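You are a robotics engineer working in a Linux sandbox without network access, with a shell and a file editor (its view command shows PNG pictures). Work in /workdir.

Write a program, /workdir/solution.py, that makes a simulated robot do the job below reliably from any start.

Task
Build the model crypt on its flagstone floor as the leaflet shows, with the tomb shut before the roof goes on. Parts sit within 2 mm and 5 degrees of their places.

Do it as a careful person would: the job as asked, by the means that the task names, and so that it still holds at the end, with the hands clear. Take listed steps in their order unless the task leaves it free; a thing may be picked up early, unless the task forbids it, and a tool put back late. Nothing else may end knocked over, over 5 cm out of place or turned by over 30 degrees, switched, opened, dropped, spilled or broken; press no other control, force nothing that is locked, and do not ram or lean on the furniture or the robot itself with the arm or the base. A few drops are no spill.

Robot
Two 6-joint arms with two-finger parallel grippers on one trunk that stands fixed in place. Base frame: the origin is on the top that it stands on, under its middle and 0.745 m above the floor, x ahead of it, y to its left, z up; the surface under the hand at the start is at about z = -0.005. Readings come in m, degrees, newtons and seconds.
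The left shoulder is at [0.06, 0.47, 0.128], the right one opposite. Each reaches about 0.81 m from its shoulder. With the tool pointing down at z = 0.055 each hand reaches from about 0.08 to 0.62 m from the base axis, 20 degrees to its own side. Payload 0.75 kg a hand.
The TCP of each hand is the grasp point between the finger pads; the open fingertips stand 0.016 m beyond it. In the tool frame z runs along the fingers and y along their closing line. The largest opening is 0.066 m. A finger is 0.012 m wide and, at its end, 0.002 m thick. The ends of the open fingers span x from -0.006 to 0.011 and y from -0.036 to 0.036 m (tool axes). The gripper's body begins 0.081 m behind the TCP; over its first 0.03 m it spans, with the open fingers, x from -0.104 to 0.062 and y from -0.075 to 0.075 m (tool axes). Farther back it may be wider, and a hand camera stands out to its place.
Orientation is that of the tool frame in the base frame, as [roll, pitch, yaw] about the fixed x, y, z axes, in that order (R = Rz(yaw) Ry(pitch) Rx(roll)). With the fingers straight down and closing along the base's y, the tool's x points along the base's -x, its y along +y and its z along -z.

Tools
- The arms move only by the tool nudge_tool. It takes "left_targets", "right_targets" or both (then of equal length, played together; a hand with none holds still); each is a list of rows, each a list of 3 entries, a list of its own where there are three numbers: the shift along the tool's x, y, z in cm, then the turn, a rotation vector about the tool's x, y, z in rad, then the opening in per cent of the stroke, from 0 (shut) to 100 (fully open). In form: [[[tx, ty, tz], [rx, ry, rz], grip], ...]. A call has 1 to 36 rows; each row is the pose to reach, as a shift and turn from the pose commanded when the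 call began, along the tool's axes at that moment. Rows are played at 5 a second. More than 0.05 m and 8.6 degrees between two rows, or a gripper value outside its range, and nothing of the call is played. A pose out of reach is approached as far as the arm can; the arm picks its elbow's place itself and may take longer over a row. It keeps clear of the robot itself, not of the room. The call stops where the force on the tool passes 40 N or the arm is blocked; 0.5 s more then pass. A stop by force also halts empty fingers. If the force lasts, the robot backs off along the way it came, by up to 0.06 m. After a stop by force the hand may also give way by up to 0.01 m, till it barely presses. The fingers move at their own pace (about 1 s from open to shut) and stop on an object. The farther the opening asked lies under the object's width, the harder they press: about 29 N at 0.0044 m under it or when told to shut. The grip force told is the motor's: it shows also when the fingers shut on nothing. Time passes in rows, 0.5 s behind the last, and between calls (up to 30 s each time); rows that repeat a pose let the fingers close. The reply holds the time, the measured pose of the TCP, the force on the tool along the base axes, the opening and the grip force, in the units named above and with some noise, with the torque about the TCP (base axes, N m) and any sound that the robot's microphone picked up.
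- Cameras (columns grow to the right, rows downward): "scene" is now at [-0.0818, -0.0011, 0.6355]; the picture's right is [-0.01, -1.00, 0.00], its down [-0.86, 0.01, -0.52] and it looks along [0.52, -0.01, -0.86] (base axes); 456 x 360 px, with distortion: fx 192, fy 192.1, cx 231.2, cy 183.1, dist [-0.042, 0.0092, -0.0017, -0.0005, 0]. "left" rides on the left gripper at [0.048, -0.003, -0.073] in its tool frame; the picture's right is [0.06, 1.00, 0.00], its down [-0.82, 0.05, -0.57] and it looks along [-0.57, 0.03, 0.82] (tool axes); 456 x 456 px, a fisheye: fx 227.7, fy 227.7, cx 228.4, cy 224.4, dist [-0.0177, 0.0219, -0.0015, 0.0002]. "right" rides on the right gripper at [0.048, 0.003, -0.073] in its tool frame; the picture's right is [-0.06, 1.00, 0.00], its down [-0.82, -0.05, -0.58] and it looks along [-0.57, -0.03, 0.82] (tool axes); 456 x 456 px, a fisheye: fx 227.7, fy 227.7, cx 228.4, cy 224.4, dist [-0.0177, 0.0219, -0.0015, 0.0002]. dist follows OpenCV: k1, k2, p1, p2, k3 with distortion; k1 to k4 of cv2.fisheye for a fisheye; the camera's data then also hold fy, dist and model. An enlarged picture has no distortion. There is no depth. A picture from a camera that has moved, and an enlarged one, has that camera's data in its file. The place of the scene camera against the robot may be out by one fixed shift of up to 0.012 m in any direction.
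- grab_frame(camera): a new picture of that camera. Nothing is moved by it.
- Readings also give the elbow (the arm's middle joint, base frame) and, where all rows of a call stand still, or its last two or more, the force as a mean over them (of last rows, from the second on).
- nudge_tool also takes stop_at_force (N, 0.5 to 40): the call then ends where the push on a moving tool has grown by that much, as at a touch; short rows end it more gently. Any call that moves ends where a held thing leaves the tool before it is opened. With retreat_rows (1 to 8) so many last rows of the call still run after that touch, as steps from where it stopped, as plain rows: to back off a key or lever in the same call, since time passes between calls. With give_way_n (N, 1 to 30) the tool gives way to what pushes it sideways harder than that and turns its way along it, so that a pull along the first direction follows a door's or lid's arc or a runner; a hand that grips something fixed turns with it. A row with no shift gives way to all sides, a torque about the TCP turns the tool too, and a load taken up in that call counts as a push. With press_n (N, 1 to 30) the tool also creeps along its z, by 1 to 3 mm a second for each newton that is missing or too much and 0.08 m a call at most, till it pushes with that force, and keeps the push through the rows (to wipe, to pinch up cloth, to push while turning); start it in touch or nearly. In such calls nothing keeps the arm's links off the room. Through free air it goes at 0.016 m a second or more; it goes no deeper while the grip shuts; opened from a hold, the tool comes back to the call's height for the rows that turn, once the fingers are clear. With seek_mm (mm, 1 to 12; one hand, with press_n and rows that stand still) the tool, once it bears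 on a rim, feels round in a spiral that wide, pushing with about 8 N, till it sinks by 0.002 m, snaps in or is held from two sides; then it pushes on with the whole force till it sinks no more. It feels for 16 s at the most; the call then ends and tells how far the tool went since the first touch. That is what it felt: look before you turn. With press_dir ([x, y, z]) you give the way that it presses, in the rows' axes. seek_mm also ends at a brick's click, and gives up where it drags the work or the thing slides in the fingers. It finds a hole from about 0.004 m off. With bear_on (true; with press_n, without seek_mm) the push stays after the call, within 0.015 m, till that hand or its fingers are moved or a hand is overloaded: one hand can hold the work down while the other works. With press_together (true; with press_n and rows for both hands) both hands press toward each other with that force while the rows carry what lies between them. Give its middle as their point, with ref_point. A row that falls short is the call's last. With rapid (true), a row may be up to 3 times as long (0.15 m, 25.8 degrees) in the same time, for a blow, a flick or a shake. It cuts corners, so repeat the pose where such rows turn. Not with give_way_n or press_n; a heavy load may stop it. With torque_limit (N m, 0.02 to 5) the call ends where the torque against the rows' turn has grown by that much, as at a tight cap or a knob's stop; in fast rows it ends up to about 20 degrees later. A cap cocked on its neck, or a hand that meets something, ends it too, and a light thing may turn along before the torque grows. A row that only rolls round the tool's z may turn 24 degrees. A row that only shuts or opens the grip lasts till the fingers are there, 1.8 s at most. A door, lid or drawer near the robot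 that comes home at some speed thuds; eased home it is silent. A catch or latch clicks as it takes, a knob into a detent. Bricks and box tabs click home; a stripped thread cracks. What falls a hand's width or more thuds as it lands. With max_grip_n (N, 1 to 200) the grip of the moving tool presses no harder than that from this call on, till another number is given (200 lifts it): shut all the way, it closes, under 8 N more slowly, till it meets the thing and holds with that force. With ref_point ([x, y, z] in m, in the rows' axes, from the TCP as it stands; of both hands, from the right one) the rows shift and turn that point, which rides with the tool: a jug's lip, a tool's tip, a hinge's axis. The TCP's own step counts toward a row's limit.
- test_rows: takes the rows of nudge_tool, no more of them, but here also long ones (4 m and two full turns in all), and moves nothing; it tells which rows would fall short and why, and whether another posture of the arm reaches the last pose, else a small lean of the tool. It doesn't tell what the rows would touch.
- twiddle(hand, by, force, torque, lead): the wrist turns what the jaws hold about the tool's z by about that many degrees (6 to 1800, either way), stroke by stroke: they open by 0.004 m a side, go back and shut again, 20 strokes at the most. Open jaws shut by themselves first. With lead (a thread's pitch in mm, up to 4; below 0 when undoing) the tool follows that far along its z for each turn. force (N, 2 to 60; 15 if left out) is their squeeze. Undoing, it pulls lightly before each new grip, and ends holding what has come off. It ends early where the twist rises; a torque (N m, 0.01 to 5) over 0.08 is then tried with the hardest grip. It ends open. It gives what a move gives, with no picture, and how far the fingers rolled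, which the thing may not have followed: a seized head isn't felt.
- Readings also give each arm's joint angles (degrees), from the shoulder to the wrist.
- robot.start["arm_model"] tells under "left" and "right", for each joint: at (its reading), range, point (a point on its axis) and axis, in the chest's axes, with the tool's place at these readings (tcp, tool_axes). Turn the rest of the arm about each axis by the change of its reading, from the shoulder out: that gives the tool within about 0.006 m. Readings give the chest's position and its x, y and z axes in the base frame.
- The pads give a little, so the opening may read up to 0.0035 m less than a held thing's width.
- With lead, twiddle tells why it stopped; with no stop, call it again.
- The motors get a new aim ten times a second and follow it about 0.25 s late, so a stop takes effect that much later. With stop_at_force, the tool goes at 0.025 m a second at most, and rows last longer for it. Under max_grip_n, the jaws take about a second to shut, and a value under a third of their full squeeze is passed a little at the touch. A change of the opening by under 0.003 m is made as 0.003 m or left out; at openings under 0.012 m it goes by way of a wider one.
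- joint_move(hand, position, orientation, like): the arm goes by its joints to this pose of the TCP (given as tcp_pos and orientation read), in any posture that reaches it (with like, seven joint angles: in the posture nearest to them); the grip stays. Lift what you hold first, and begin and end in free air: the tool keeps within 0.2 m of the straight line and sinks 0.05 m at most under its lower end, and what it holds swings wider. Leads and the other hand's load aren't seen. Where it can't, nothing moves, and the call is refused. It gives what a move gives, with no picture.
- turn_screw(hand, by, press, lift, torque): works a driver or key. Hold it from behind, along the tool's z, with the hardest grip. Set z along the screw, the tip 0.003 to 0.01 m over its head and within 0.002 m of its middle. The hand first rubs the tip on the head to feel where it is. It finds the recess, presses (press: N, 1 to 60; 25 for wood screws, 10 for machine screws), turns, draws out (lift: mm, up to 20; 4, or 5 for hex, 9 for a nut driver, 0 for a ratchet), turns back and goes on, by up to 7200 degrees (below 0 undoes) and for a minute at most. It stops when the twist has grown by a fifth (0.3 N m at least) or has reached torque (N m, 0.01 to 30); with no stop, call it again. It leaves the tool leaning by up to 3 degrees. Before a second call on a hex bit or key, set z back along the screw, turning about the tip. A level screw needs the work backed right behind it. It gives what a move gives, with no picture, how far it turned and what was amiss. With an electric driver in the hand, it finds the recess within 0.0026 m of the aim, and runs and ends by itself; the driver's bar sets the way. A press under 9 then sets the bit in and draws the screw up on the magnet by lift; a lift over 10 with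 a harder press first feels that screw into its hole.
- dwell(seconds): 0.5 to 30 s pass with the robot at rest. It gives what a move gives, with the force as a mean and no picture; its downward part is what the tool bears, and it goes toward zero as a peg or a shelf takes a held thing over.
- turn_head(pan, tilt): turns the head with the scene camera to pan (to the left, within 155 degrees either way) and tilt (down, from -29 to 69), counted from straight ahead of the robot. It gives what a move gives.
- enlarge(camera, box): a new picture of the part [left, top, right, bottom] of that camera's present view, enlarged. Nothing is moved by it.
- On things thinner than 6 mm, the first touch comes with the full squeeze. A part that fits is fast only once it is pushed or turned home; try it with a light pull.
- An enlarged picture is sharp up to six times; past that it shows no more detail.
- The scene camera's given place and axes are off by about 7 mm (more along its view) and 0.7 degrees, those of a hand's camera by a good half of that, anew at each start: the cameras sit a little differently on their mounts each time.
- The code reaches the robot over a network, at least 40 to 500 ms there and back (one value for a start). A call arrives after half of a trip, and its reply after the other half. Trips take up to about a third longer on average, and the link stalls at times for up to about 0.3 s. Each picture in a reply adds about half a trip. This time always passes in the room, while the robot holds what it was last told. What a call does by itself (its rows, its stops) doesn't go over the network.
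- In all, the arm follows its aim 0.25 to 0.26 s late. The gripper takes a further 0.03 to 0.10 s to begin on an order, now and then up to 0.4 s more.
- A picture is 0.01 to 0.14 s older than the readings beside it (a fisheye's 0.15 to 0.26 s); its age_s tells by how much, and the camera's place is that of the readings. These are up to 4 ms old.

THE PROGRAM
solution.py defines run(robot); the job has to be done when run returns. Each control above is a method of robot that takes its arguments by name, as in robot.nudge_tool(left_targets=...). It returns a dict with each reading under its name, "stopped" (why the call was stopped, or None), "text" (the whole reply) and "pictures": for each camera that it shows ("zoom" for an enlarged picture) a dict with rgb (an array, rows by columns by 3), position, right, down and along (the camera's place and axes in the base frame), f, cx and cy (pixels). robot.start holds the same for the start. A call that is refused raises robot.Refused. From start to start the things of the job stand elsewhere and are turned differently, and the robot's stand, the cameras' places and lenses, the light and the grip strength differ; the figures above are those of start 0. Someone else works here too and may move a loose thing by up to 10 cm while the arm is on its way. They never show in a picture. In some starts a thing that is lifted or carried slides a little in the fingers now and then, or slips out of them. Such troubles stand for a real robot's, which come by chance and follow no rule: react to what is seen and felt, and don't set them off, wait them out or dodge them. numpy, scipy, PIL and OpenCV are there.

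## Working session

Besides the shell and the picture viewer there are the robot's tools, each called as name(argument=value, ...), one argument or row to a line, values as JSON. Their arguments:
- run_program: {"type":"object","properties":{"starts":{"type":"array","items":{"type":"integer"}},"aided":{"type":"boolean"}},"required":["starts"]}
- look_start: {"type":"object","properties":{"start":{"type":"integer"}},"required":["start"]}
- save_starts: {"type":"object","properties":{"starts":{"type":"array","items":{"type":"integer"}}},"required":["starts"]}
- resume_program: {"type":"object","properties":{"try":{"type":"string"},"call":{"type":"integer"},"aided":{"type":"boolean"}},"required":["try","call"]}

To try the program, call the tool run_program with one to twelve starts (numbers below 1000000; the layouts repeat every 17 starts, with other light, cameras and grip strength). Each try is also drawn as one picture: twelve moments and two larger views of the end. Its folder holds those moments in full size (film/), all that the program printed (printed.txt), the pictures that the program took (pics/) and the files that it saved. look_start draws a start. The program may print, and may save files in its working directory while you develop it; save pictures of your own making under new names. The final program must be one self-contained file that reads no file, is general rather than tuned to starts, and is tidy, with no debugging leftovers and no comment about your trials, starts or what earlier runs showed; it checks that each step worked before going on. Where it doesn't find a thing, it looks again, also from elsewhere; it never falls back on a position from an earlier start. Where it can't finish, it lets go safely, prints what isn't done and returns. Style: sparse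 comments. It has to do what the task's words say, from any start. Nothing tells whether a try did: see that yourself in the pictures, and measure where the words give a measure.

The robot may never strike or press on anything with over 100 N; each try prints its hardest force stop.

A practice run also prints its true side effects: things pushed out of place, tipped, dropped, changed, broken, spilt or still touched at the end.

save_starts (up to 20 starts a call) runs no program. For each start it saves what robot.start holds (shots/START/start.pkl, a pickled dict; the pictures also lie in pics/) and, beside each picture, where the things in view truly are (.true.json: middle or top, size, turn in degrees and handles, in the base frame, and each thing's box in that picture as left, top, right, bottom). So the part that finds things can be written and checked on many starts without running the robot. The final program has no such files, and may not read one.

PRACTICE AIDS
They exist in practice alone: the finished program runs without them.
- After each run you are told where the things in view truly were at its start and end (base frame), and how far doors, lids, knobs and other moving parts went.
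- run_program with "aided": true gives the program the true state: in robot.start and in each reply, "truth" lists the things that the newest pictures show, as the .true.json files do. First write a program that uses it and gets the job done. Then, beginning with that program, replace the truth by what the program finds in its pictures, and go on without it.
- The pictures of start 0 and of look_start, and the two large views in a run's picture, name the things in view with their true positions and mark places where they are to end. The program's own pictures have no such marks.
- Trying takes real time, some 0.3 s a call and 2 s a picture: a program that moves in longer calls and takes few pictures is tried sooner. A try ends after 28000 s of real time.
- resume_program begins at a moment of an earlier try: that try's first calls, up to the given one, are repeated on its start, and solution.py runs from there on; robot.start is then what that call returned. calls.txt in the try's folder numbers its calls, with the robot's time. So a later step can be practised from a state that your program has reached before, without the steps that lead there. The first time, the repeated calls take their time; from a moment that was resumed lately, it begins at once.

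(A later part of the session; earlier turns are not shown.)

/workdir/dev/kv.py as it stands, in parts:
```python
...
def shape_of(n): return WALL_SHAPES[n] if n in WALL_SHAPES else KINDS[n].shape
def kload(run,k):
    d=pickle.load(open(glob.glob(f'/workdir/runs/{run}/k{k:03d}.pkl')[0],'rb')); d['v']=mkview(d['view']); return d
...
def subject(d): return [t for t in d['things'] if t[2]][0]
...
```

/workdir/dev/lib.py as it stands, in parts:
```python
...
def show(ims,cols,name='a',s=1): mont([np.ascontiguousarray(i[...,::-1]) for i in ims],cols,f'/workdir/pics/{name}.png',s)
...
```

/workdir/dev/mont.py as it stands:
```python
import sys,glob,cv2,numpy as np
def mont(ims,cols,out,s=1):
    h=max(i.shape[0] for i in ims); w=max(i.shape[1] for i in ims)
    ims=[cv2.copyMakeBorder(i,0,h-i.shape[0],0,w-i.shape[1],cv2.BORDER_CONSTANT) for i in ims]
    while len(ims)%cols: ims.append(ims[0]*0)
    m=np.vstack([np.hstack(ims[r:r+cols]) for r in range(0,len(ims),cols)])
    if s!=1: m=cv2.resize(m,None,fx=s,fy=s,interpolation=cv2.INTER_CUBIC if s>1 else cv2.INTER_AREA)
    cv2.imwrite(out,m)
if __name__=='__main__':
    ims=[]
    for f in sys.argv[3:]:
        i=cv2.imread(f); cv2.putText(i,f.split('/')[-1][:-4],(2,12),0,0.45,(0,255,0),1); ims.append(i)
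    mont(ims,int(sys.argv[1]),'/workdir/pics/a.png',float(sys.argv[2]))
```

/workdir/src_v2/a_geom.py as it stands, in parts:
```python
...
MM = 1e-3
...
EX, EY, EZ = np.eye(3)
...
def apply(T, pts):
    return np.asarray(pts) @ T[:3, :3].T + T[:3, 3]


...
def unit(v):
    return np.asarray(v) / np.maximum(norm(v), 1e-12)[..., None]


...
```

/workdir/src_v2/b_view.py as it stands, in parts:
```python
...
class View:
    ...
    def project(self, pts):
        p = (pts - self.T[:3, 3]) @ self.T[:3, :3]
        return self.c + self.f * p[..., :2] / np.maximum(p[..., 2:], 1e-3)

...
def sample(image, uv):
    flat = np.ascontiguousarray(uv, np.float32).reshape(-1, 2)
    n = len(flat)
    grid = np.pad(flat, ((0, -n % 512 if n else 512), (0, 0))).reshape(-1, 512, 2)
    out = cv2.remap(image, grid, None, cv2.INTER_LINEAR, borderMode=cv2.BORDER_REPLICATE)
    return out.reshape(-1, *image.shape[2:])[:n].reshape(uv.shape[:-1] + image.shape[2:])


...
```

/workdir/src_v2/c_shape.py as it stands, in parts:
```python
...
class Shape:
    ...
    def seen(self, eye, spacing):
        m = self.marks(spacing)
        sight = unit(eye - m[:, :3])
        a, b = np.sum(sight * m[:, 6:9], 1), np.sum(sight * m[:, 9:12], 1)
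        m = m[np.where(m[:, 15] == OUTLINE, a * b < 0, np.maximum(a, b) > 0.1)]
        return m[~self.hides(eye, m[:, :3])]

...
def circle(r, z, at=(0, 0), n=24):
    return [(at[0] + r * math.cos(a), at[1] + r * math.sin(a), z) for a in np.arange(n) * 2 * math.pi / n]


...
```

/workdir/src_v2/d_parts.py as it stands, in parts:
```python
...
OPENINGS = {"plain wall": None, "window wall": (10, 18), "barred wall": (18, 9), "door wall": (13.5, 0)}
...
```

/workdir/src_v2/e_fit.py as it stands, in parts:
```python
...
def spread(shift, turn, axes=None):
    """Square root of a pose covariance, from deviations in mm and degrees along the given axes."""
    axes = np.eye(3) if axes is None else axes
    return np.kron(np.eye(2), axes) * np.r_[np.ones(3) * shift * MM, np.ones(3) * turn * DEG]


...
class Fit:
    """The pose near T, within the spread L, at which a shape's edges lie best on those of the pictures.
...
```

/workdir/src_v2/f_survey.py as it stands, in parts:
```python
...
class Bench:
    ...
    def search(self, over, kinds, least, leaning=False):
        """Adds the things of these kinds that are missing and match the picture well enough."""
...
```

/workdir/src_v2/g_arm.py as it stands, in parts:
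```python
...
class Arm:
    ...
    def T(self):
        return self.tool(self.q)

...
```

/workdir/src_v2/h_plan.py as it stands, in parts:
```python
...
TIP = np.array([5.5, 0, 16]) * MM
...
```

View /workdir/pics/a.png

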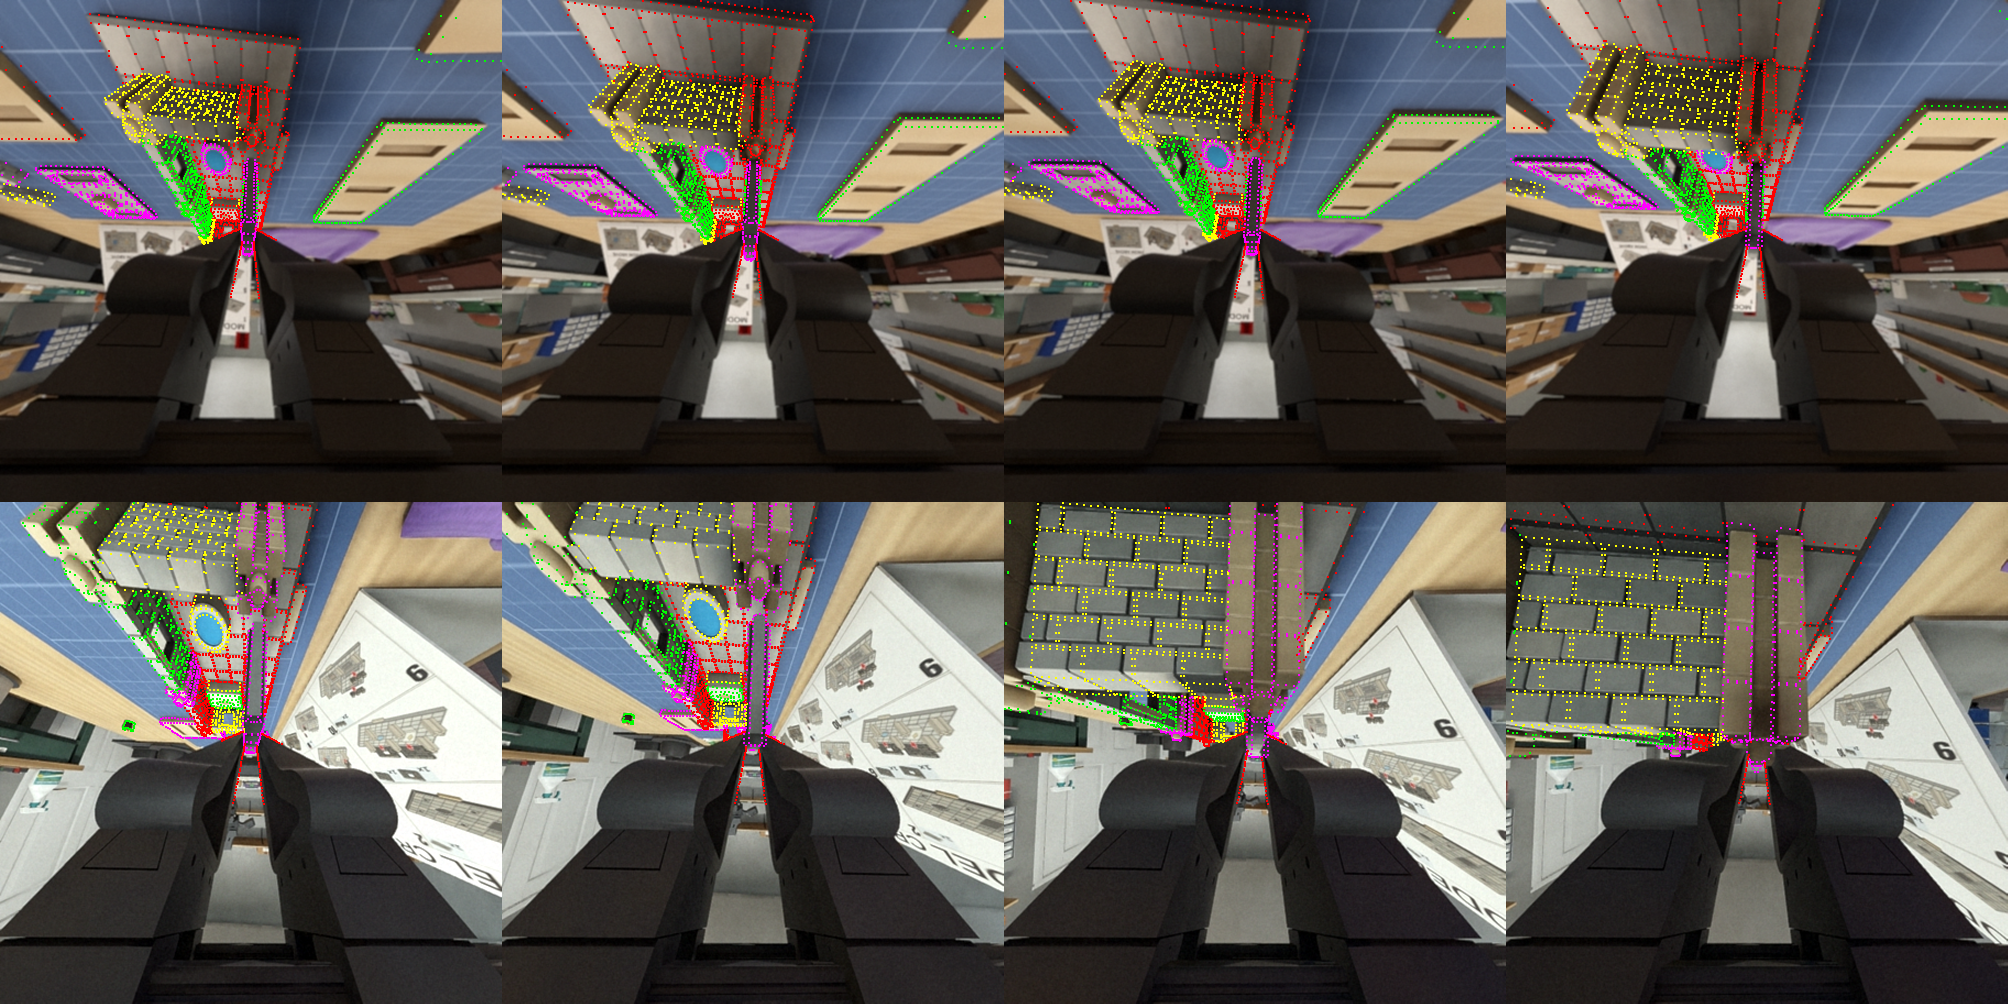

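```bash
cd /workdir/dev; cat lib.py; sed -n 1,144p ../src/d_parts.py
```

```text
import os; os.environ["OMP_NUM_THREADS"]=os.environ["OPENBLAS_NUM_THREADS"]="1"
import glob,pickle,sys,time
for _f in sorted(glob.glob('/workdir/src/*.py')): exec(compile(open(_f).read(),_f,'exec'))
np.set_printoptions(linewidth=200,suppress=True,precision=2)
from mont import mont
def load(p): return pickle.load(open(glob.glob(p)[0],'rb'))
def save(rgb,name='a',s=1):
    if s!=1: rgb=cv2.resize(rgb,None,fx=s,fy=s,interpolation=cv2.INTER_CUBIC if s>1 else cv2.INTER_AREA)
    cv2.imwrite(f'/workdir/pics/{name}.png',rgb[...,::-1] if rgb.ndim==3 else rgb)
def draw(view,items,s=2,cover=(),img=None,crop=None,gain=1):
    im=cv2.resize(np.clip(view.rgb*float(gain),0,255).astype(np.uint8),None,fx=s,fy=s,interpolation=cv2.INTER_CUBIC) if img is None else img
    allp=[]
    for k,(sh,T) in enumerate(items):
        eye=view.T[:3,3]
        m=sh.seen(apply(inv(T),eye),2.5*norm(T[:3,3]-eye)/view.f); pts=apply(T,m[:,:3])
        for o,P,g in cover: pts=pts[~o.hides(apply(inv(P),eye),apply(inv(P),pts),g)]
        uv=(view.project(pts)+.5)*s-.5; allp.append(uv)
        for u,v in uv.round().astype(int):
            if 0<=u<im.shape[1] and 0<=v<im.shape[0]: im[v:v+2,u:u+2]=[(255,0,0),(0,255,0),(255,0,255),(255,255,0)][k%4]
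    if crop:
        p=np.concatenate(allp); c=((p.min(0)+p.max(0))/2-crop/2).astype(int); c=np.clip(c,0,np.maximum(np.array(im.shape[1::-1])-crop,0))
        im=im[c[1]:c[1]+crop,c[0]:c[0]+crop]
    return np.ascontiguousarray(im)
def show(ims,cols,name='a',s=1): mont([np.ascontiguousarray(i[...,::-1]) for i in ims],cols,f'/workdir/pics/{name}.png',s)
def rd(r,h): return pose(r[h+'_tcp_pos'],Rotation.from_euler('xyz',r[h+'_orientation'],degrees=True).as_matrix())
def bundle(build,par,free,obs,iters=(3,2,1.5,1,1,.8),prior=1.5):
    """obs: list of [T,L,sights]; estimates par[free]."""
    import copy
    p0=dict(par)
    for blur in iters:
        sh=build(**par); alts=[build(**dict(par,**{k:par[k]+0.01})) for k in free]
        E0=np.array(sh.edges); H=np.eye(len(free))/prior**2; b=np.array([p0[k]-par[k] for k in free])/prior**2; back=[]
        for o in obs:
            T,L,sights=o; A=0; B=0
            for v,cover in sights:
                e=Edges(v,sh,T,int(3*blur+2),cover,3000)
                if e.n<8: continue
                P=e.marks[:,:3]; d=E0[:,3:6]-E0[:,:3]; t=np.clip(np.einsum('nek,ek->ne',P[:,None]-E0[:,:3],d)/np.sum(d*d,1),0,1)
                i=norm(E0[:,:3]+t[...,None]*d-P[:,None]).argmin(1); t=t[np.arange(e.n),i][:,None]
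                Jp=np.array([np.sum((((np.array(a.edges)-E0)[i,:3]*(1-t)+(np.array(a.edges)-E0)[i,3:6]*t)@T[:3,:3].T)*e.J[:,:3],1)/0.01 for a in alts]).T
                e.J=np.c_[e.J@L,Jp]; h,g=e.equations(np.zeros(e.J.shape[1]),blur); A=A+h/(2*blur)**2; B=B+g/(2*blur)**2
            n=L.shape[1]; K=np.linalg.inv(A[:n,:n]+np.eye(n))
            H+=A[n:,n:]-A[n:,:n]@K@A[:n,n:]; b+=B[n:]-A[n:,:n]@K@B[:n]; back.append((K,A[:n,n:],B[:n]))
        dp=np.linalg.solve(H,b)
        for k,d in zip(free,dp): par[k]+=d
        for o,(K,C,B) in zip(obs,back): o[0]=moved(o[0],o[1]@K@(B-C@dp))
    sd=np.sqrt(np.diag(np.linalg.inv(H)))
    print(' '.join('%s=%.2f(%.2f)'%(k,par[k],s) for k,s in zip(free,sd)))
    return build(**par)
def mkview(d):
    v=View(dict(rgb=d['rgb'],f=d['f'],cx=d['c'][0],cy=d['c'][1],position=d['T'][:3,3],right=d['T'][:3,0],down=d['T'][:3,1],along=d['T'][:3,2])); v.q=d.get('q'); return v
U=np.r_[[MM]*3,[DEG]*3]


# ---------------------------------------------------------------- the kit

SIDES = (-1, 1)
OPENINGS = {"plain wall": None, "window wall": (10, 18), "barred wall": (18, 9), "door wall": (13.5, 0)}


def joint(shape, a, b, normal, width=0.9):
    across = unit(np.cross(normal, np.subtract(b, a)))
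    for e in SIDES:
        shape.edge(a + e * across * width / 2, b + e * across * width / 2, normal, dark=-e * across, style=FINE)


def floor_shape():
    s = Shape().box((-110, 110), (-70, 70), (-16, 0), colour="stone")
    s.box((22, 58), (-80, -70), (-16, -6.5), colour="sand")
    for i, j in itertools.product(range(-5, 6), range(-3, 4)):
        s.patch(oblong(18.5, 18.3, 0.3, (i * 19.636, j * 19.43)), inside=-1, style=FINE)
    s.edges = [e for e in s.edges if abs(abs(e[0] + e[3]) / 2 - 0.04) > 0.0112
               or abs(e[1] + e[4]) / 2 > (0.021 if e[0] < 0 else 0.0108)]
    for at in itertools.product((-80, 0, 80), (-40, 40)):
        s.patch(oblong(11.1, 11.1, 0.3, at), inside=1, colour="dark")
    s.patch(oblong(27.6, 47.6, 0.3, (-40, 0)), inside=1)
    s.patch(circle(16.75, 0.3, (40, 0)), inside=1)
    return s.done()


def tomb_shape():
    s = Shape().loft(oblong(23, 43, 0), oblong(26, 46, 2), oblong(26, 46, 20), colour="stone")
    s.patch(oblong(18, 38, 20), inside=1)
    return s.done()


def lid_shape():
    s = Shape().loft(oblong(28, 48, 7), oblong(28, 48, 15), oblong(19, 39, 18), colour="stone")
    s.loft(oblong(14, 34, 0), oblong(17, 37, 2), oblong(17, 37, 7), skip=(2,))
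    s.patch([(6, 0, 18), (0, 14.7, 18), (-6, 0, 18), (0, -14.7, 18)], inside=1, colour="gold")
    return s.done()


def well_shape():
    s = Shape().loft(circle(14.8, 0), circle(16, 1.5), circle(16, 21), circle(15, 22), smooth=True, colour="stone")
    s.patch(circle(11.9, 22), inside=1, colour="water")
    return s.done()


def pillar_shape():
    s = Shape().box((-6, 6), (-6, 6), (0, 56), lines=False, colour="sand")
    for x, y in itertools.product(SIDES, SIDES):
        s.box((x * 3.07, x * 10), (y * 3.07, y * 10), (0, 56), colour="sand")
    for R in (rz(k * math.pi / 2) for k in range(4)):
        for e, z in zip(SIDES, (0, 56)):
            s.edge(R @ (6, -3.07, z), R @ (6, 3.07, z), R @ EX, e * EZ)
            s.edge(R @ (6, e * 3.07, 0), R @ (6, e * 3.07, 56), R @ EX)
            for course in (14, 28, 42):
                joint(s, R @ (10, e * 3.07, course), R @ (10, e * 10, course), R @ EX, 0.5)
    s.loft(oblong(8, 8, -7), oblong(10, 10, -5.5), oblong(10, 10, 0), skip=(2,), colour="sand")
    return s.loft(circle(4, 56, n=12), circle(4, 61, n=12), circle(3, 63, n=12), smooth=True, colour="sand").done()


def wall_shape(opening=None, gap=0):
    """opening: half width and sill. gap: half width of a strip whose look is not known."""
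    half, sill = opening or (gap, 0)
    s = Shape().box((-29.2, 29.2), (-4.85, 4.85), (0.4, 54), colour="stone")
    for e in SIDES:
        s.loft(oblong(3, 2.8, 0, (e * 30.7, 0)), *[oblong(4.2, 5.2, z, (e * 31.3, 0)) for z in (2.5, 54)], colour="stone")
        if opening:
            s.patch(upright((-half, half), (sill, 45), e * 4.85), e * EY, colour="any")
            s.patch(upright((-half - 3, half + 3), (45, 50), e * 5), e * EY, colour="sand")
        for z, side in itertools.product(range(0, 54, 9), SIDES):
            start = (half + 3 * bool(opening)) * (z >= sill)
            if z:
                joint(s, (side * start, e * 4.85, z), (side * 29.2, e * 4.85, z), e * EY)
            for x in (0, 14.8) if z % 18 else (7.4, 22.2):
                if x >= start and x + side > 0:
                    joint(s, (side * x, e * 4.85, z + 1), (side * x, e * 4.85, z + 8), e * EY)
    for x in (-14.8, 0, 14.8):
        joint(s, (x, -4.85, 54), (x, 4.85, 54), EZ)
    return s.done()


def roof_shape():
    s = Shape().box((-52, 52), (-52, 52), (0, 10), colour="stone")
    for i, j in itertools.product(range(-2, 3), repeat=2):
        s.patch(oblong(19.5, 19.5, 10, (i * 20.5, j * 20.5)), inside=-1, style=FINE)
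    s.edges = [e for e in s.edges if not (abs(e[0] + e[3]) < 0.025 and abs(abs(e[1] + e[4]) - 0.082) < 0.004)]
    for y in (-40, 40):
        s.patch(oblong(57.6, 13.4, 10, (0, y)), inside=1)
        for x in (-40, 40):
            s.patch(circle(4.8, 10, (x, y), 12), inside=1, colour="dark")
    return s.loft(oblong(22, 22, 10), oblong(22, 22, 28), oblong(0.2, 0.2, 33), colour="sand").done()


def battlement_shape():
    s = Shape().loft(oblong(53.6, 9.6, 0), oblong(56, 12, 2.4), oblong(56, 12, 16), colour="stone")
    for x in (-22, 0, 22):
        s.box((x - 6, x + 6), (-6, 6), (16, 24), colour="stone")
    return s.done()


def brazier_shape():
    s = Shape().loft(circle(10, 0), circle(10, 17.5), smooth=True, skip=(1,), colour="dark")
    s.loft(circle(11, 17.5), circle(11, 22.5), smooth=True, skip=(0,), colour="dark")
    s.patch(circle(4.8, 0, n=12), -EZ, inside=1)
    rings = [circle(r, z, n=8) for r, z in ((5, 22.5), (6.2, 30.7), (0.2, 35.7))]
    return s.loft(*rings, lines=False, colour="flame").done()


def rack_shape(size, places):
    s = Shape().loft(oblong(*size, 0), oblong(*size, 14), colour="sand")
    for at in places:
        s.patch(oblong(12, 12, 14, at), inside=1)
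    return s.done()


def leaflet_shape():
    s = Shape()
    rings = [oblong(6, 440, z, (0.36 * z, 0)) for z in range(0, 281, 20)]
    for pair in zip(rings, rings[1:]):
        s.loft(*pair, lines=False)
    return s.done()


def trunk_shape():
    s = Shape().loft(circle(60, 0), circle(60, 25)).loft(circle(42, 0), circle(42, 600))
    for y in (-470, 470):
        s.box((-150, 167), (y - 110, y + 110), (0, 3)).box((-150, 135), (y - 90, y + 90), (0, 25))
        s.loft(circle(82, 0, (60, y)), circle(82, 85, (60, y))).loft(circle(65, 0, (60, y)), circle(65, 170, (60, y)))
    return s.done()


def finger_shape(width):
    s = Shape()
    for e in SIDES:
        def at(x, y, z):
            return x, e * (width / MM / 2 + y), z

        tip = [at(0.5, 0, 16), at(10.5, 0, 16), at(10.5, 1.8, 16), at(0.5, 1.8, 16)]
        s.loft(tip, [at(-23, 6.5, -49), at(23, 6.5, -49), at(23, 31, -49), at(-23, 31, -49)], lines=False)
        s.edge(tip[0], tip[1], -EZ, dark=e * EY)
        s.edge(tip[0], at(-16.1, 4.6, -30), -EZ, dark=e * EY)
        s.edge(tip[2], at(15.6, 13.5, -10), -EZ, dark=-EX)
    return s.done()
```

```bash
cd /workdir/dev; rm -f ../pics/a.png; python3 - <<'E'
from kv import *
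def toolview(d,lines,size=(250,600)):
    # warp into a fixed virtual camera relative to the tool
    v=d['v']; f=1500
    uv=np.indices(size[::-1])[::-1].transpose(1,2,0).astype(float)
    dirs=np.concatenate([(uv-(size[0]/2,size[1]*.95))/f,np.ones(uv.shape[:2]+(1,))],-1)
    tip=apply(d['tool'],TIP); z=unit(apply(inv(v.T),tip)+(0,.012,0)); x=unit(np.cross(EY,z)); R=np.c_[x,np.cross(z,x),z]
    im=sample(v.rgb,v.project(v.T[:3,3]+dirs@R.T@v.T[:3,:3].T)).astype(np.uint8)
    im=(255*(im/255.)**.6).astype(np.uint8)
    if lines:
        sh=shape_of(subject(d)[0]); T=d['T']; m=sh.seen(apply(inv(T),v.T[:3,3]),1.5*MM)
        p=apply(inv(v.T)@T,m[:,:3])@R; q=p[:,:2]/p[:,2:]*f+(size[0]/2,size[1]*.95)
        for a in q: cv2.circle(im,tuple(int(x) for x in a),1,(255,0,0),-1)
    return im
ks=[('018_start103',k) for k in (81,83,84,85)]+[('018_start102',k) for k in (80,81,82,83)]
show([toolview(kload(*k),l) for l in (0,1) for k in ks],8)
E
ls ../pics/a.png
```

```text
../pics/a.png
```

View /workdir/pics/a.png

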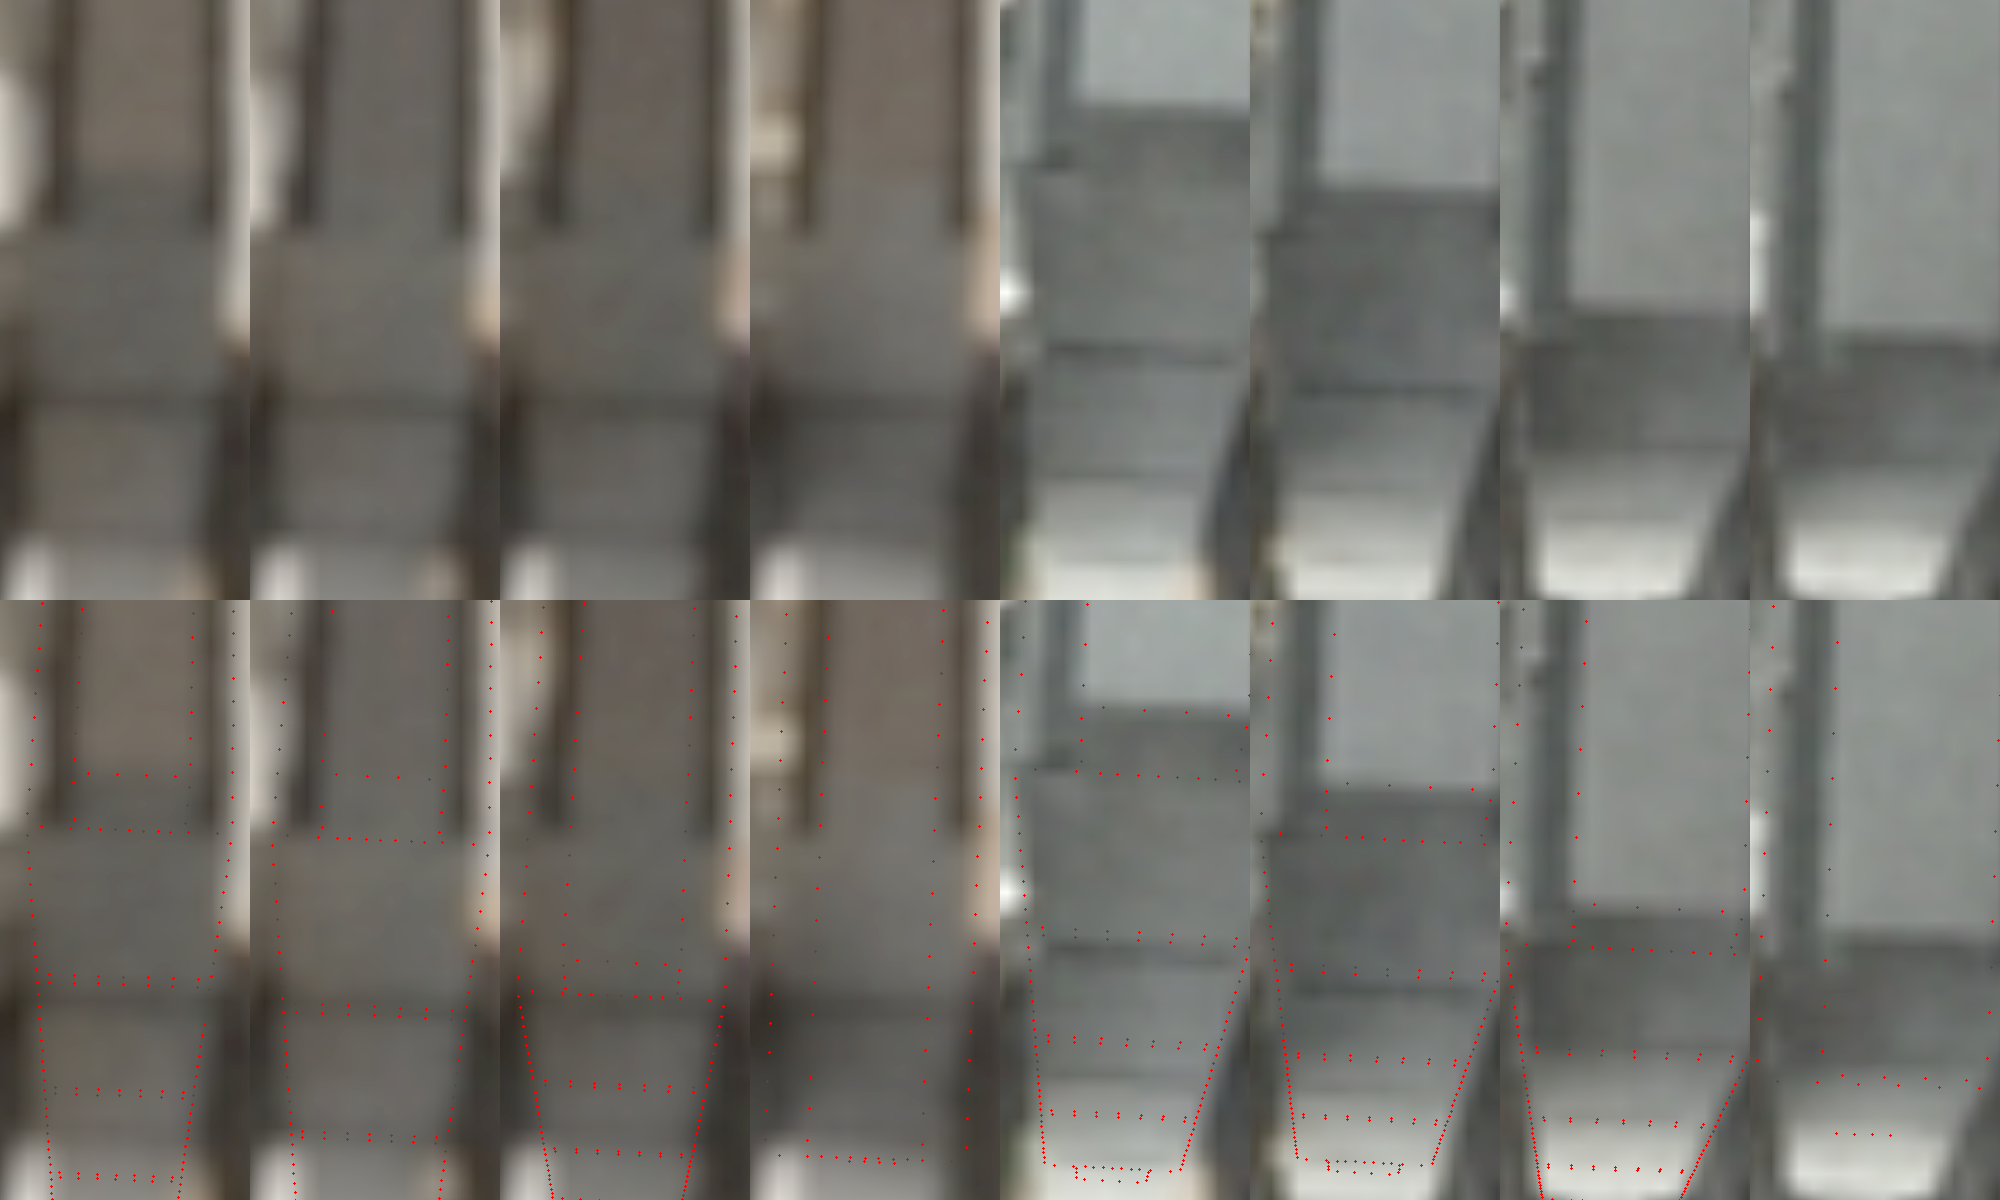

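```bash
cd /workdir; cat src/c_shape.py; cat dev/ed.py; grep -n "fix" src/f_survey.py src/i_build.py dev/d1.py dev/p1.py
```

```text
# ---------------------------------------------------------------- shapes

FINE, CREASE, OUTLINE = -1, 0, 1
COLOURS = ("stone", "sand", "dark", "flame", "water", "gold", "mat", "any", "shaded stone", "shaded sand")


def shaded(colour, normal):
    """Stone and sand look darker and warmer on faces that don't look up."""
    return (colour + 8 * np.isin(colour, (0, 1)) * (normal[:, 2] < 0.6)).astype(int)


class Shape:
    """Convex solids and visible edges, given in mm and kept in m."""

    def __init__(self):
        self.planes, self.corners, self.edges, self.spots, self.cache = [], [], [], np.zeros((0, 7)), {}

    def edge(self, a, b, n1=EZ, n2=None, dark=(0, 0, 0), style=CREASE):
        """dark points to the darker side if that is known."""
        self.edges.append(np.r_[np.multiply(a, MM), np.multiply(b, MM), n1, n1 if n2 is None else n2, dark, style])

    def patch(self, ring, normal=EZ, inside=0, colour=None, style=CREASE):
        """A flat outline whose inside is darker (1), lighter (-1) or either (0)."""
        ring = np.array(ring, float)
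        for a, b in zip(ring, np.roll(ring, -1, 0)):
            side = unit(np.cross(normal, b - a))
            self.edge(a, b, normal, dark=side * inside * np.sign(side @ (ring.mean(0) - a)), style=style)
        if colour:
            self.paint(ring, normal, colour)

    def paint(self, ring, normal, colour):
        """Spreads spots of a colour over a face, in place of those that were there."""
        sides = np.roll(ring, -1, 0) - ring
        inward = unit(np.cross(normal, sides))
        inward *= np.sign(np.sum(inward * (ring.mean(0) - ring), 1))[:, None]

        def depth(pts):
            return (pts @ inward.T - np.sum(inward * ring, 1)).min(1) - 3 * np.abs((pts - ring[0]) @ normal)

        reach = norm(ring - ring.mean(0)).max()
        steps = np.arange(-12, 13) * max(2.5, reach / 12)
        u = unit(sides[np.argmax(norm(sides))])
        pts = (ring.mean(0) + steps[:, None, None] * u + steps[:, None] * np.cross(normal, u)).reshape(-1, 3)
        pts = pts[depth(pts) > 0.9]
        fresh = np.c_[pts * MM, np.tile(np.r_[normal, COLOURS.index(colour)], (len(pts), 1))]
        self.spots = np.r_[self.spots[depth(self.spots[:, :3] / MM) < -1.5], fresh]

    def loft(self, *rings, colour=None, smooth=False, lines=True, skip=()):
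        """The convex solid through rings of equally many corners; skip lists rings that show no edge."""
        rings = np.array(rings, float)
        middle, n = rings.mean((0, 1)), rings.shape[1]

        def face(pts):
            normal = unit(np.cross(pts - pts[0], np.roll(pts, -1, 0) - pts[0]).sum(0))
            normal *= np.sign(normal @ (pts.mean(0) - middle))
            planes.append(np.r_[normal, (rings @ normal).max() * MM])
            if colour:
                self.paint(pts, normal, colour)
            return normal

        planes = []
        bands = [[face(rings[0])] * n]
        for a, b in zip(rings, rings[1:]):
            bands.append([face(np.array([a[i - 1], a[i], b[i], b[i - 1]])) for i in range(n)])
        bands.append([face(rings[-1])] * n)
        for k, i in itertools.product(range(len(rings) * lines), range(n)):
            if k not in skip:
                soft = bands[k][i] @ bands[k + 1][i] > 0.85
                self.edge(rings[k, i - 1], rings[k, i], bands[k][i], bands[k + 1][i], style=OUTLINE * soft)
            if k:
                self.edge(rings[k - 1, i], rings[k, i], bands[k][i], bands[k][(i + 1) % n], style=OUTLINE * smooth)
        self.planes.append(np.array(planes))
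        self.corners.append(rings.reshape(-1, 3) * MM)
        return self

    def box(self, x, y, z, **how):
        return self.loft(*[[(x[0], y[0], h), (x[1], y[0], h), (x[1], y[1], h), (x[0], y[1], h)] for h in z], **how)

    def add(self, shape, T):
        e, R = np.array(shape.edges), T[:3, :3].T
        self.edges += list(np.c_[apply(T, e[:, :3]), apply(T, e[:, 3:6]), e[:, 6:15] @ np.kron(np.eye(3), R), e[:, 15]])
        self.planes += [np.c_[p[:, :3] @ R, p[:, 3] + p[:, :3] @ R @ T[:3, 3]] for p in shape.planes]
        self.corners += [apply(T, corners) for corners in shape.corners]
        return self

    def done(self):
        self.vertices = np.concatenate(self.corners)
        self.low, self.high = self.vertices.min(0), self.vertices.max(0)
        self.middle, self.radius = (self.low + self.high) / 2, norm(self.high - self.low) / 2
        return self

    def marks(self, spacing):
        """Points along the edges: place, tangent, both face normals, dark side, style."""
        level = round(2 * math.log2(max(spacing, 0.4 * MM) / MM))
        if level not in self.cache:
            e = np.array(self.edges)
            count = np.maximum(np.round(norm(e[:, 3:6] - e[:, :3]) / (MM * 2 ** (level / 2))), 1).astype(int)
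            t = np.concatenate([(np.arange(n) + 0.5) / n for n in count])[:, None]
            e = np.repeat(e, count, 0)
            self.cache[level] = np.c_[e[:, :3] * (1 - t) + e[:, 3:6] * t, unit(e[:, 3:6] - e[:, :3]), e[:, 6:]]
        return self.cache[level]

    def hides(self, eye, pts, grow=-0.08 * MM):
        """Which of the points lie behind this shape as seen from eye (all in its own frame)."""
        d = pts - eye
        t = np.clip(d @ (self.middle - eye) / np.sum(d * d, 1), 0, 1)
        near = np.flatnonzero(norm(eye + d * t[:, None] - self.middle) < self.radius + abs(grow))
        hidden = np.zeros(len(pts), bool)
        for planes in self.planes if len(near) else ():
            room = (planes[:, 3] + grow - planes[:, :3] @ eye)[:, None]
            rate = planes[:, :3] @ d[near].T + 1e-15
            t = room / rate
            hidden[near] |= np.where(rate < 0, t, 0).max(0) < np.where(rate > 0, t, 1).min(0)
        return hidden

    def distance(self, pts):
        """A lower bound of each point's distance from the shape; negative inside."""
        return np.min([(p[:, :3] @ pts.T - p[:, 3:]).max(0) for p in self.planes], 0)

    def seen(self, eye, spacing):
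        m = self.marks(spacing)
        sight = unit(eye - m[:, :3])
        a, b = np.sum(sight * m[:, 6:9], 1), np.sum(sight * m[:, 9:12], 1)
        m = m[np.where(m[:, 15] == OUTLINE, a * b < 0, np.maximum(a, b) > 0.1)]
        return m[~self.hides(eye, m[:, :3])]

    def spots_seen(self, eye):
        s = self.spots[np.sum(unit(eye - self.spots[:, :3]) * self.spots[:, 3:6], 1) > 0.25]
        return s[~self.hides(eye, s[:, :3])]

    def sketch(self, sight, R):
        """64 marks and 32 spots that show when the shape is turned by R: offset, tangent, colour or -1."""
        key = tuple(np.round(5 * unit(sight @ R)))
        if key not in self.cache:
            eye = sight @ R + self.middle
            marks, spots = self.seen(eye, self.radius / 14), self.spots_seen(eye)
            marks, spots = thinned(marks[marks[:, 15] != FINE], 64), thinned(spots[np.argsort(spots[:, 6])], 32)
            rows = np.zeros((96, 7)) - np.eye(7)[6]
            rows[:len(marks), :6] = np.c_[marks[:, :3] - self.middle, marks[:, 3:6]]
            rows[64:64 + len(spots)] = np.c_[spots[:, :3] - self.middle, spots[:, 3:]]
            self.cache[key] = rows
        rows = self.cache[key]
        ways = rows[:, 3:6] @ R.T
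        return np.c_[rows[:, :3] @ R.T, ways * (rows[:, 6:] < 0), shaded(rows[:, 6], ways)]


def thinned(rows, count):
    return rows[np.linspace(0, len(rows) - 1, min(count, len(rows))).astype(int)]


def oblong(w, d, z, at=(0, 0)):
    return [(at[0] + x * w / 2, at[1] + y * d / 2, z) for x, y in ((-1, -1), (1, -1), (1, 1), (-1, 1))]


def circle(r, z, at=(0, 0), n=24):
    return [(at[0] + r * math.cos(a), at[1] + r * math.sin(a), z) for a in np.arange(n) * 2 * math.pi / n]


def upright(x, z, y):
    return [(x[0], y, z[0]), (x[1], y, z[0]), (x[1], y, z[1]), (x[0], y, z[1])]
import glob
def _p(p): return glob.glob('/workdir/src/'+p+'*.py')[0] if '/' not in p and '.' not in p else p
def sub(p,a,b):
    p=_p(p); s=open(p).read(); assert a in s,(p,a); open(p,'w').write(s.replace(a,b))
def span(p,a,z,b):
    p=_p(p); s=open(p).read(); i=s.index(a); j=s.index(z,i) if z else len(s); open(p,'w').write(s[:i]+b+s[j:])
src/f_survey.py:154:        self.things, self.fix, self.mat, self.mat_half = [], np.eye(4), np.eye(4), np.ones(2)
src/f_survey.py:321:        self.fix = level @ inv(T)
src/f_survey.py:322:        view.T = self.fix @ view.T
src/i_build.py:74:        view.T = self.bench.fix @ view.T
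```

```bash
cd /workdir/dev; rm -f ../pics/a.png; grep 'identify.*wall' ../runs/018_start10*/printed.txt | cut -c1-140; python3 - <<'E'
from kv import *
import re
ims=[]
for run in ('018_start102','018_start103'):
  for l in open(f'../runs/{run}/printed.txt'):
    m=re.search(r'identify (\w+ wall).* k(\d+)',l)
    if m:
        d=kload(run,int(m[2])); v=d['v']; T=d['T']
        y,x=np.mgrid[-9:9:.1,-37:37:.1]
        im=sample(v.rgb,v.project(apply(T,np.stack([x,y,0*x+54],-1)*MM))).astype(float)
        im=np.clip((im-np.median(im[60:120]))*3+128,0,255).astype(np.uint8)
        for X in range(-30,31,5): im[:12+8*(X%10==0),370+X*10]=(255,0,0)
        cv2.putText(im,m[1],(5,170),0,.7,(255,255,0),2); ims.append(im)
show(ims,3,s=.7)
E
ls ../pics/a.png
```

```text
../runs/018_start102/printed.txt:420 identify window wall 0.62 0.62 0.97 [-1.9 -1.5 -0.9 -1.2 2.1 -1.1] k49
../runs/018_start102/printed.txt:457 identify plain wall 0.54 0.54 0.93 [-4.2 0.7 -1.8 2.0 4.6 1.4] k55
../runs/018_start102/printed.txt:496 identify plain wall 0.59 0.59 0.98 [0.7 -1.0 -0.9 -0.5 -0.9 -0.1] k61
../runs/018_start102/printed.txt:537 identify window wall 0.55 0.59 0.94 [-2.2 -0.5 0.2 -0.2 1.2 -0.5] k67
../runs/018_start102/printed.txt:581 identify barred wall 0.66 0.66 0.92 [-0.7 -0.6 1.6 -0.6 1.2 0.2] k73
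../runs/018_start102/printed.txt:618 identify door wall 0.62 0.62 0.92 [-5.1 0.4 -2.6 1.9 3.8 1.1] k79
../runs/018_start102/printed.txt:709 identify door wall 0.60 0.60 1.00 [-0.9 3.9 -1.8 0.9 0.3 0.5] k91
../runs/018_start103/printed.txt:390 identify plain wall 0.50 0.52 1.00 [0.9 -1.1 -1.2 -0.1 0.6 0.3] k49
../runs/018_start103/printed.txt:427 identify window wall 0.62 0.63 0.93 [-0.8 0.4 0.8 -0.4 0.1 0.0] k56
../runs/018_start103/printed.txt:468 identify window wall 0.58 0.61 0.92 [-4.1 2.6 -1.7 2.2 5.3 1.6] k62
../runs/018_start103/printed.txt:505 identify plain wall 0.53 0.54 0.92 [-3.5 0.5 -1.2 1.8 4.2 0.7] k68
../runs/018_start103/printed.txt:546 identify barred wall 0.59 0.59 0.91 [-1.5 -0.5 -0.0 -0.6 0.8 0.0] k74
../runs/018_start103/printed.txt:584 identify door wall 0.60 0.62 0.90 [-5.3 2.4 -4.5 2.1 3.4 1.0] k80
../runs/018_start103/printed.txt:664 identify door wall 0.55 0.55 1.00 [5.8 -0.8 -6.6 0.5 -0.0 -3.7] k89
../runs/018_start103/printed.txt:696 identify door wall 0.49 0.55 1.00 [0.4 1.8 -0.8 -0.1 -0.1 -0.3] k91
../pics/a.png
```

View /workdir/pics/a.png

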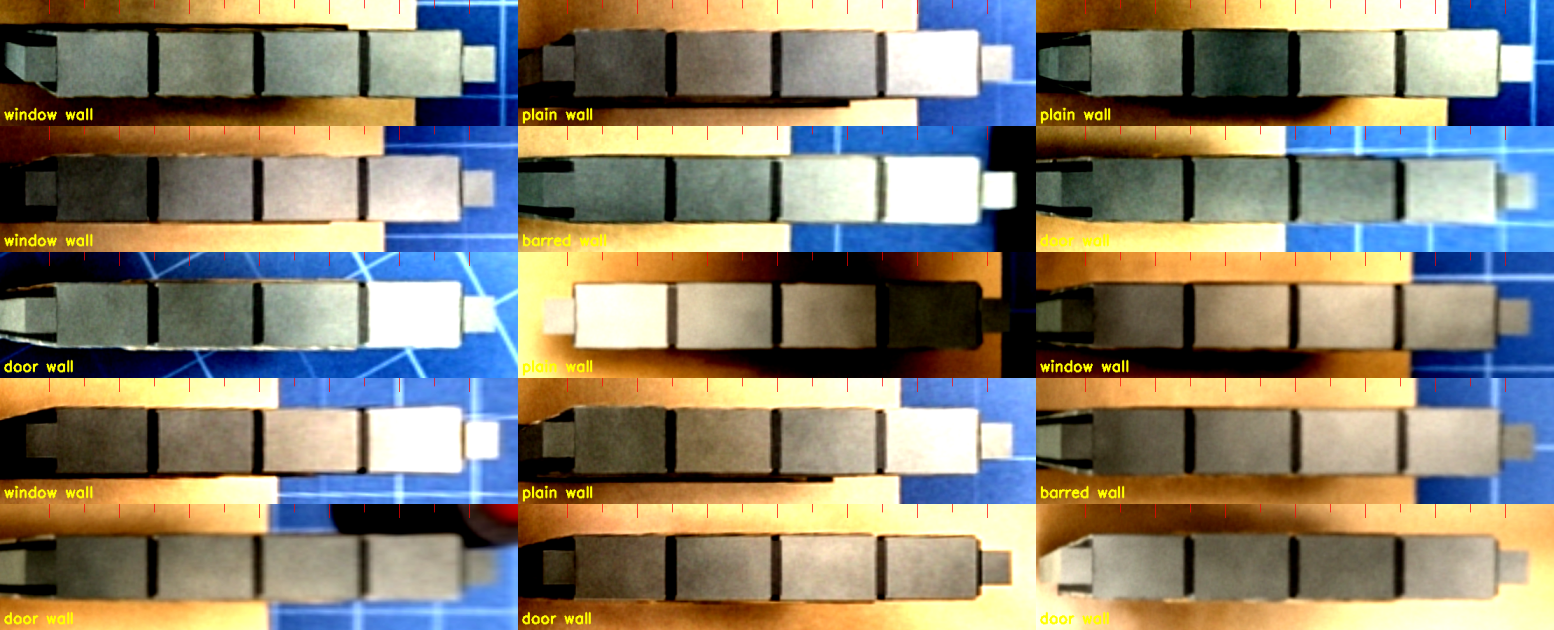

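```bash
cd /workdir/dev; rm -f ../pics/a.png; python3 - <<'E'
from kv import *
ims=[]
for run,k in (('018_start102',87),('018_start102',97),('018_start103',97),('018_start103',88),('018_start102',118),('018_start102',120),('018_start103',123)):
    d=kload(run,k); v=d['v']
    for n,T,sub,pl in d['things']:
        if n in OPENINGS:
            e=apply(inv(T),v.T[:3,3])
            cov=[(shape_of(m),X,-1.5*MM if m=='floor' else 0) for m,X,_,_ in d['things'] if X is not T]
            f=Fit(shape_of(n),T,spread(1,1),[(v,cov)])
            if abs(unit(e)[1])>.35 and f.share>.7:
                T=f.T; z,x=np.mgrid[58:-4:-.15,-37:37:.15]
                im=sample(v.rgb,v.project(apply(T,np.stack([x,0*x+4.85*np.sign(e[1]),z],-1)*MM))).astype(float)
                im=np.clip((im-np.median(im))*2+128,0,255).astype(np.uint8)
                for X in range(-30,31,5): im[:12+8*(X%10==0),int((37+X)/.15)]=(255,0,0)
                for Z in range(0,55,9): im[int((58-Z)/.15),:60]=(255,0,0)
                ims.append(im)
show(ims[:6],3,s=1)
E
ls ../pics/a.png
```

```text
../pics/a.png
```

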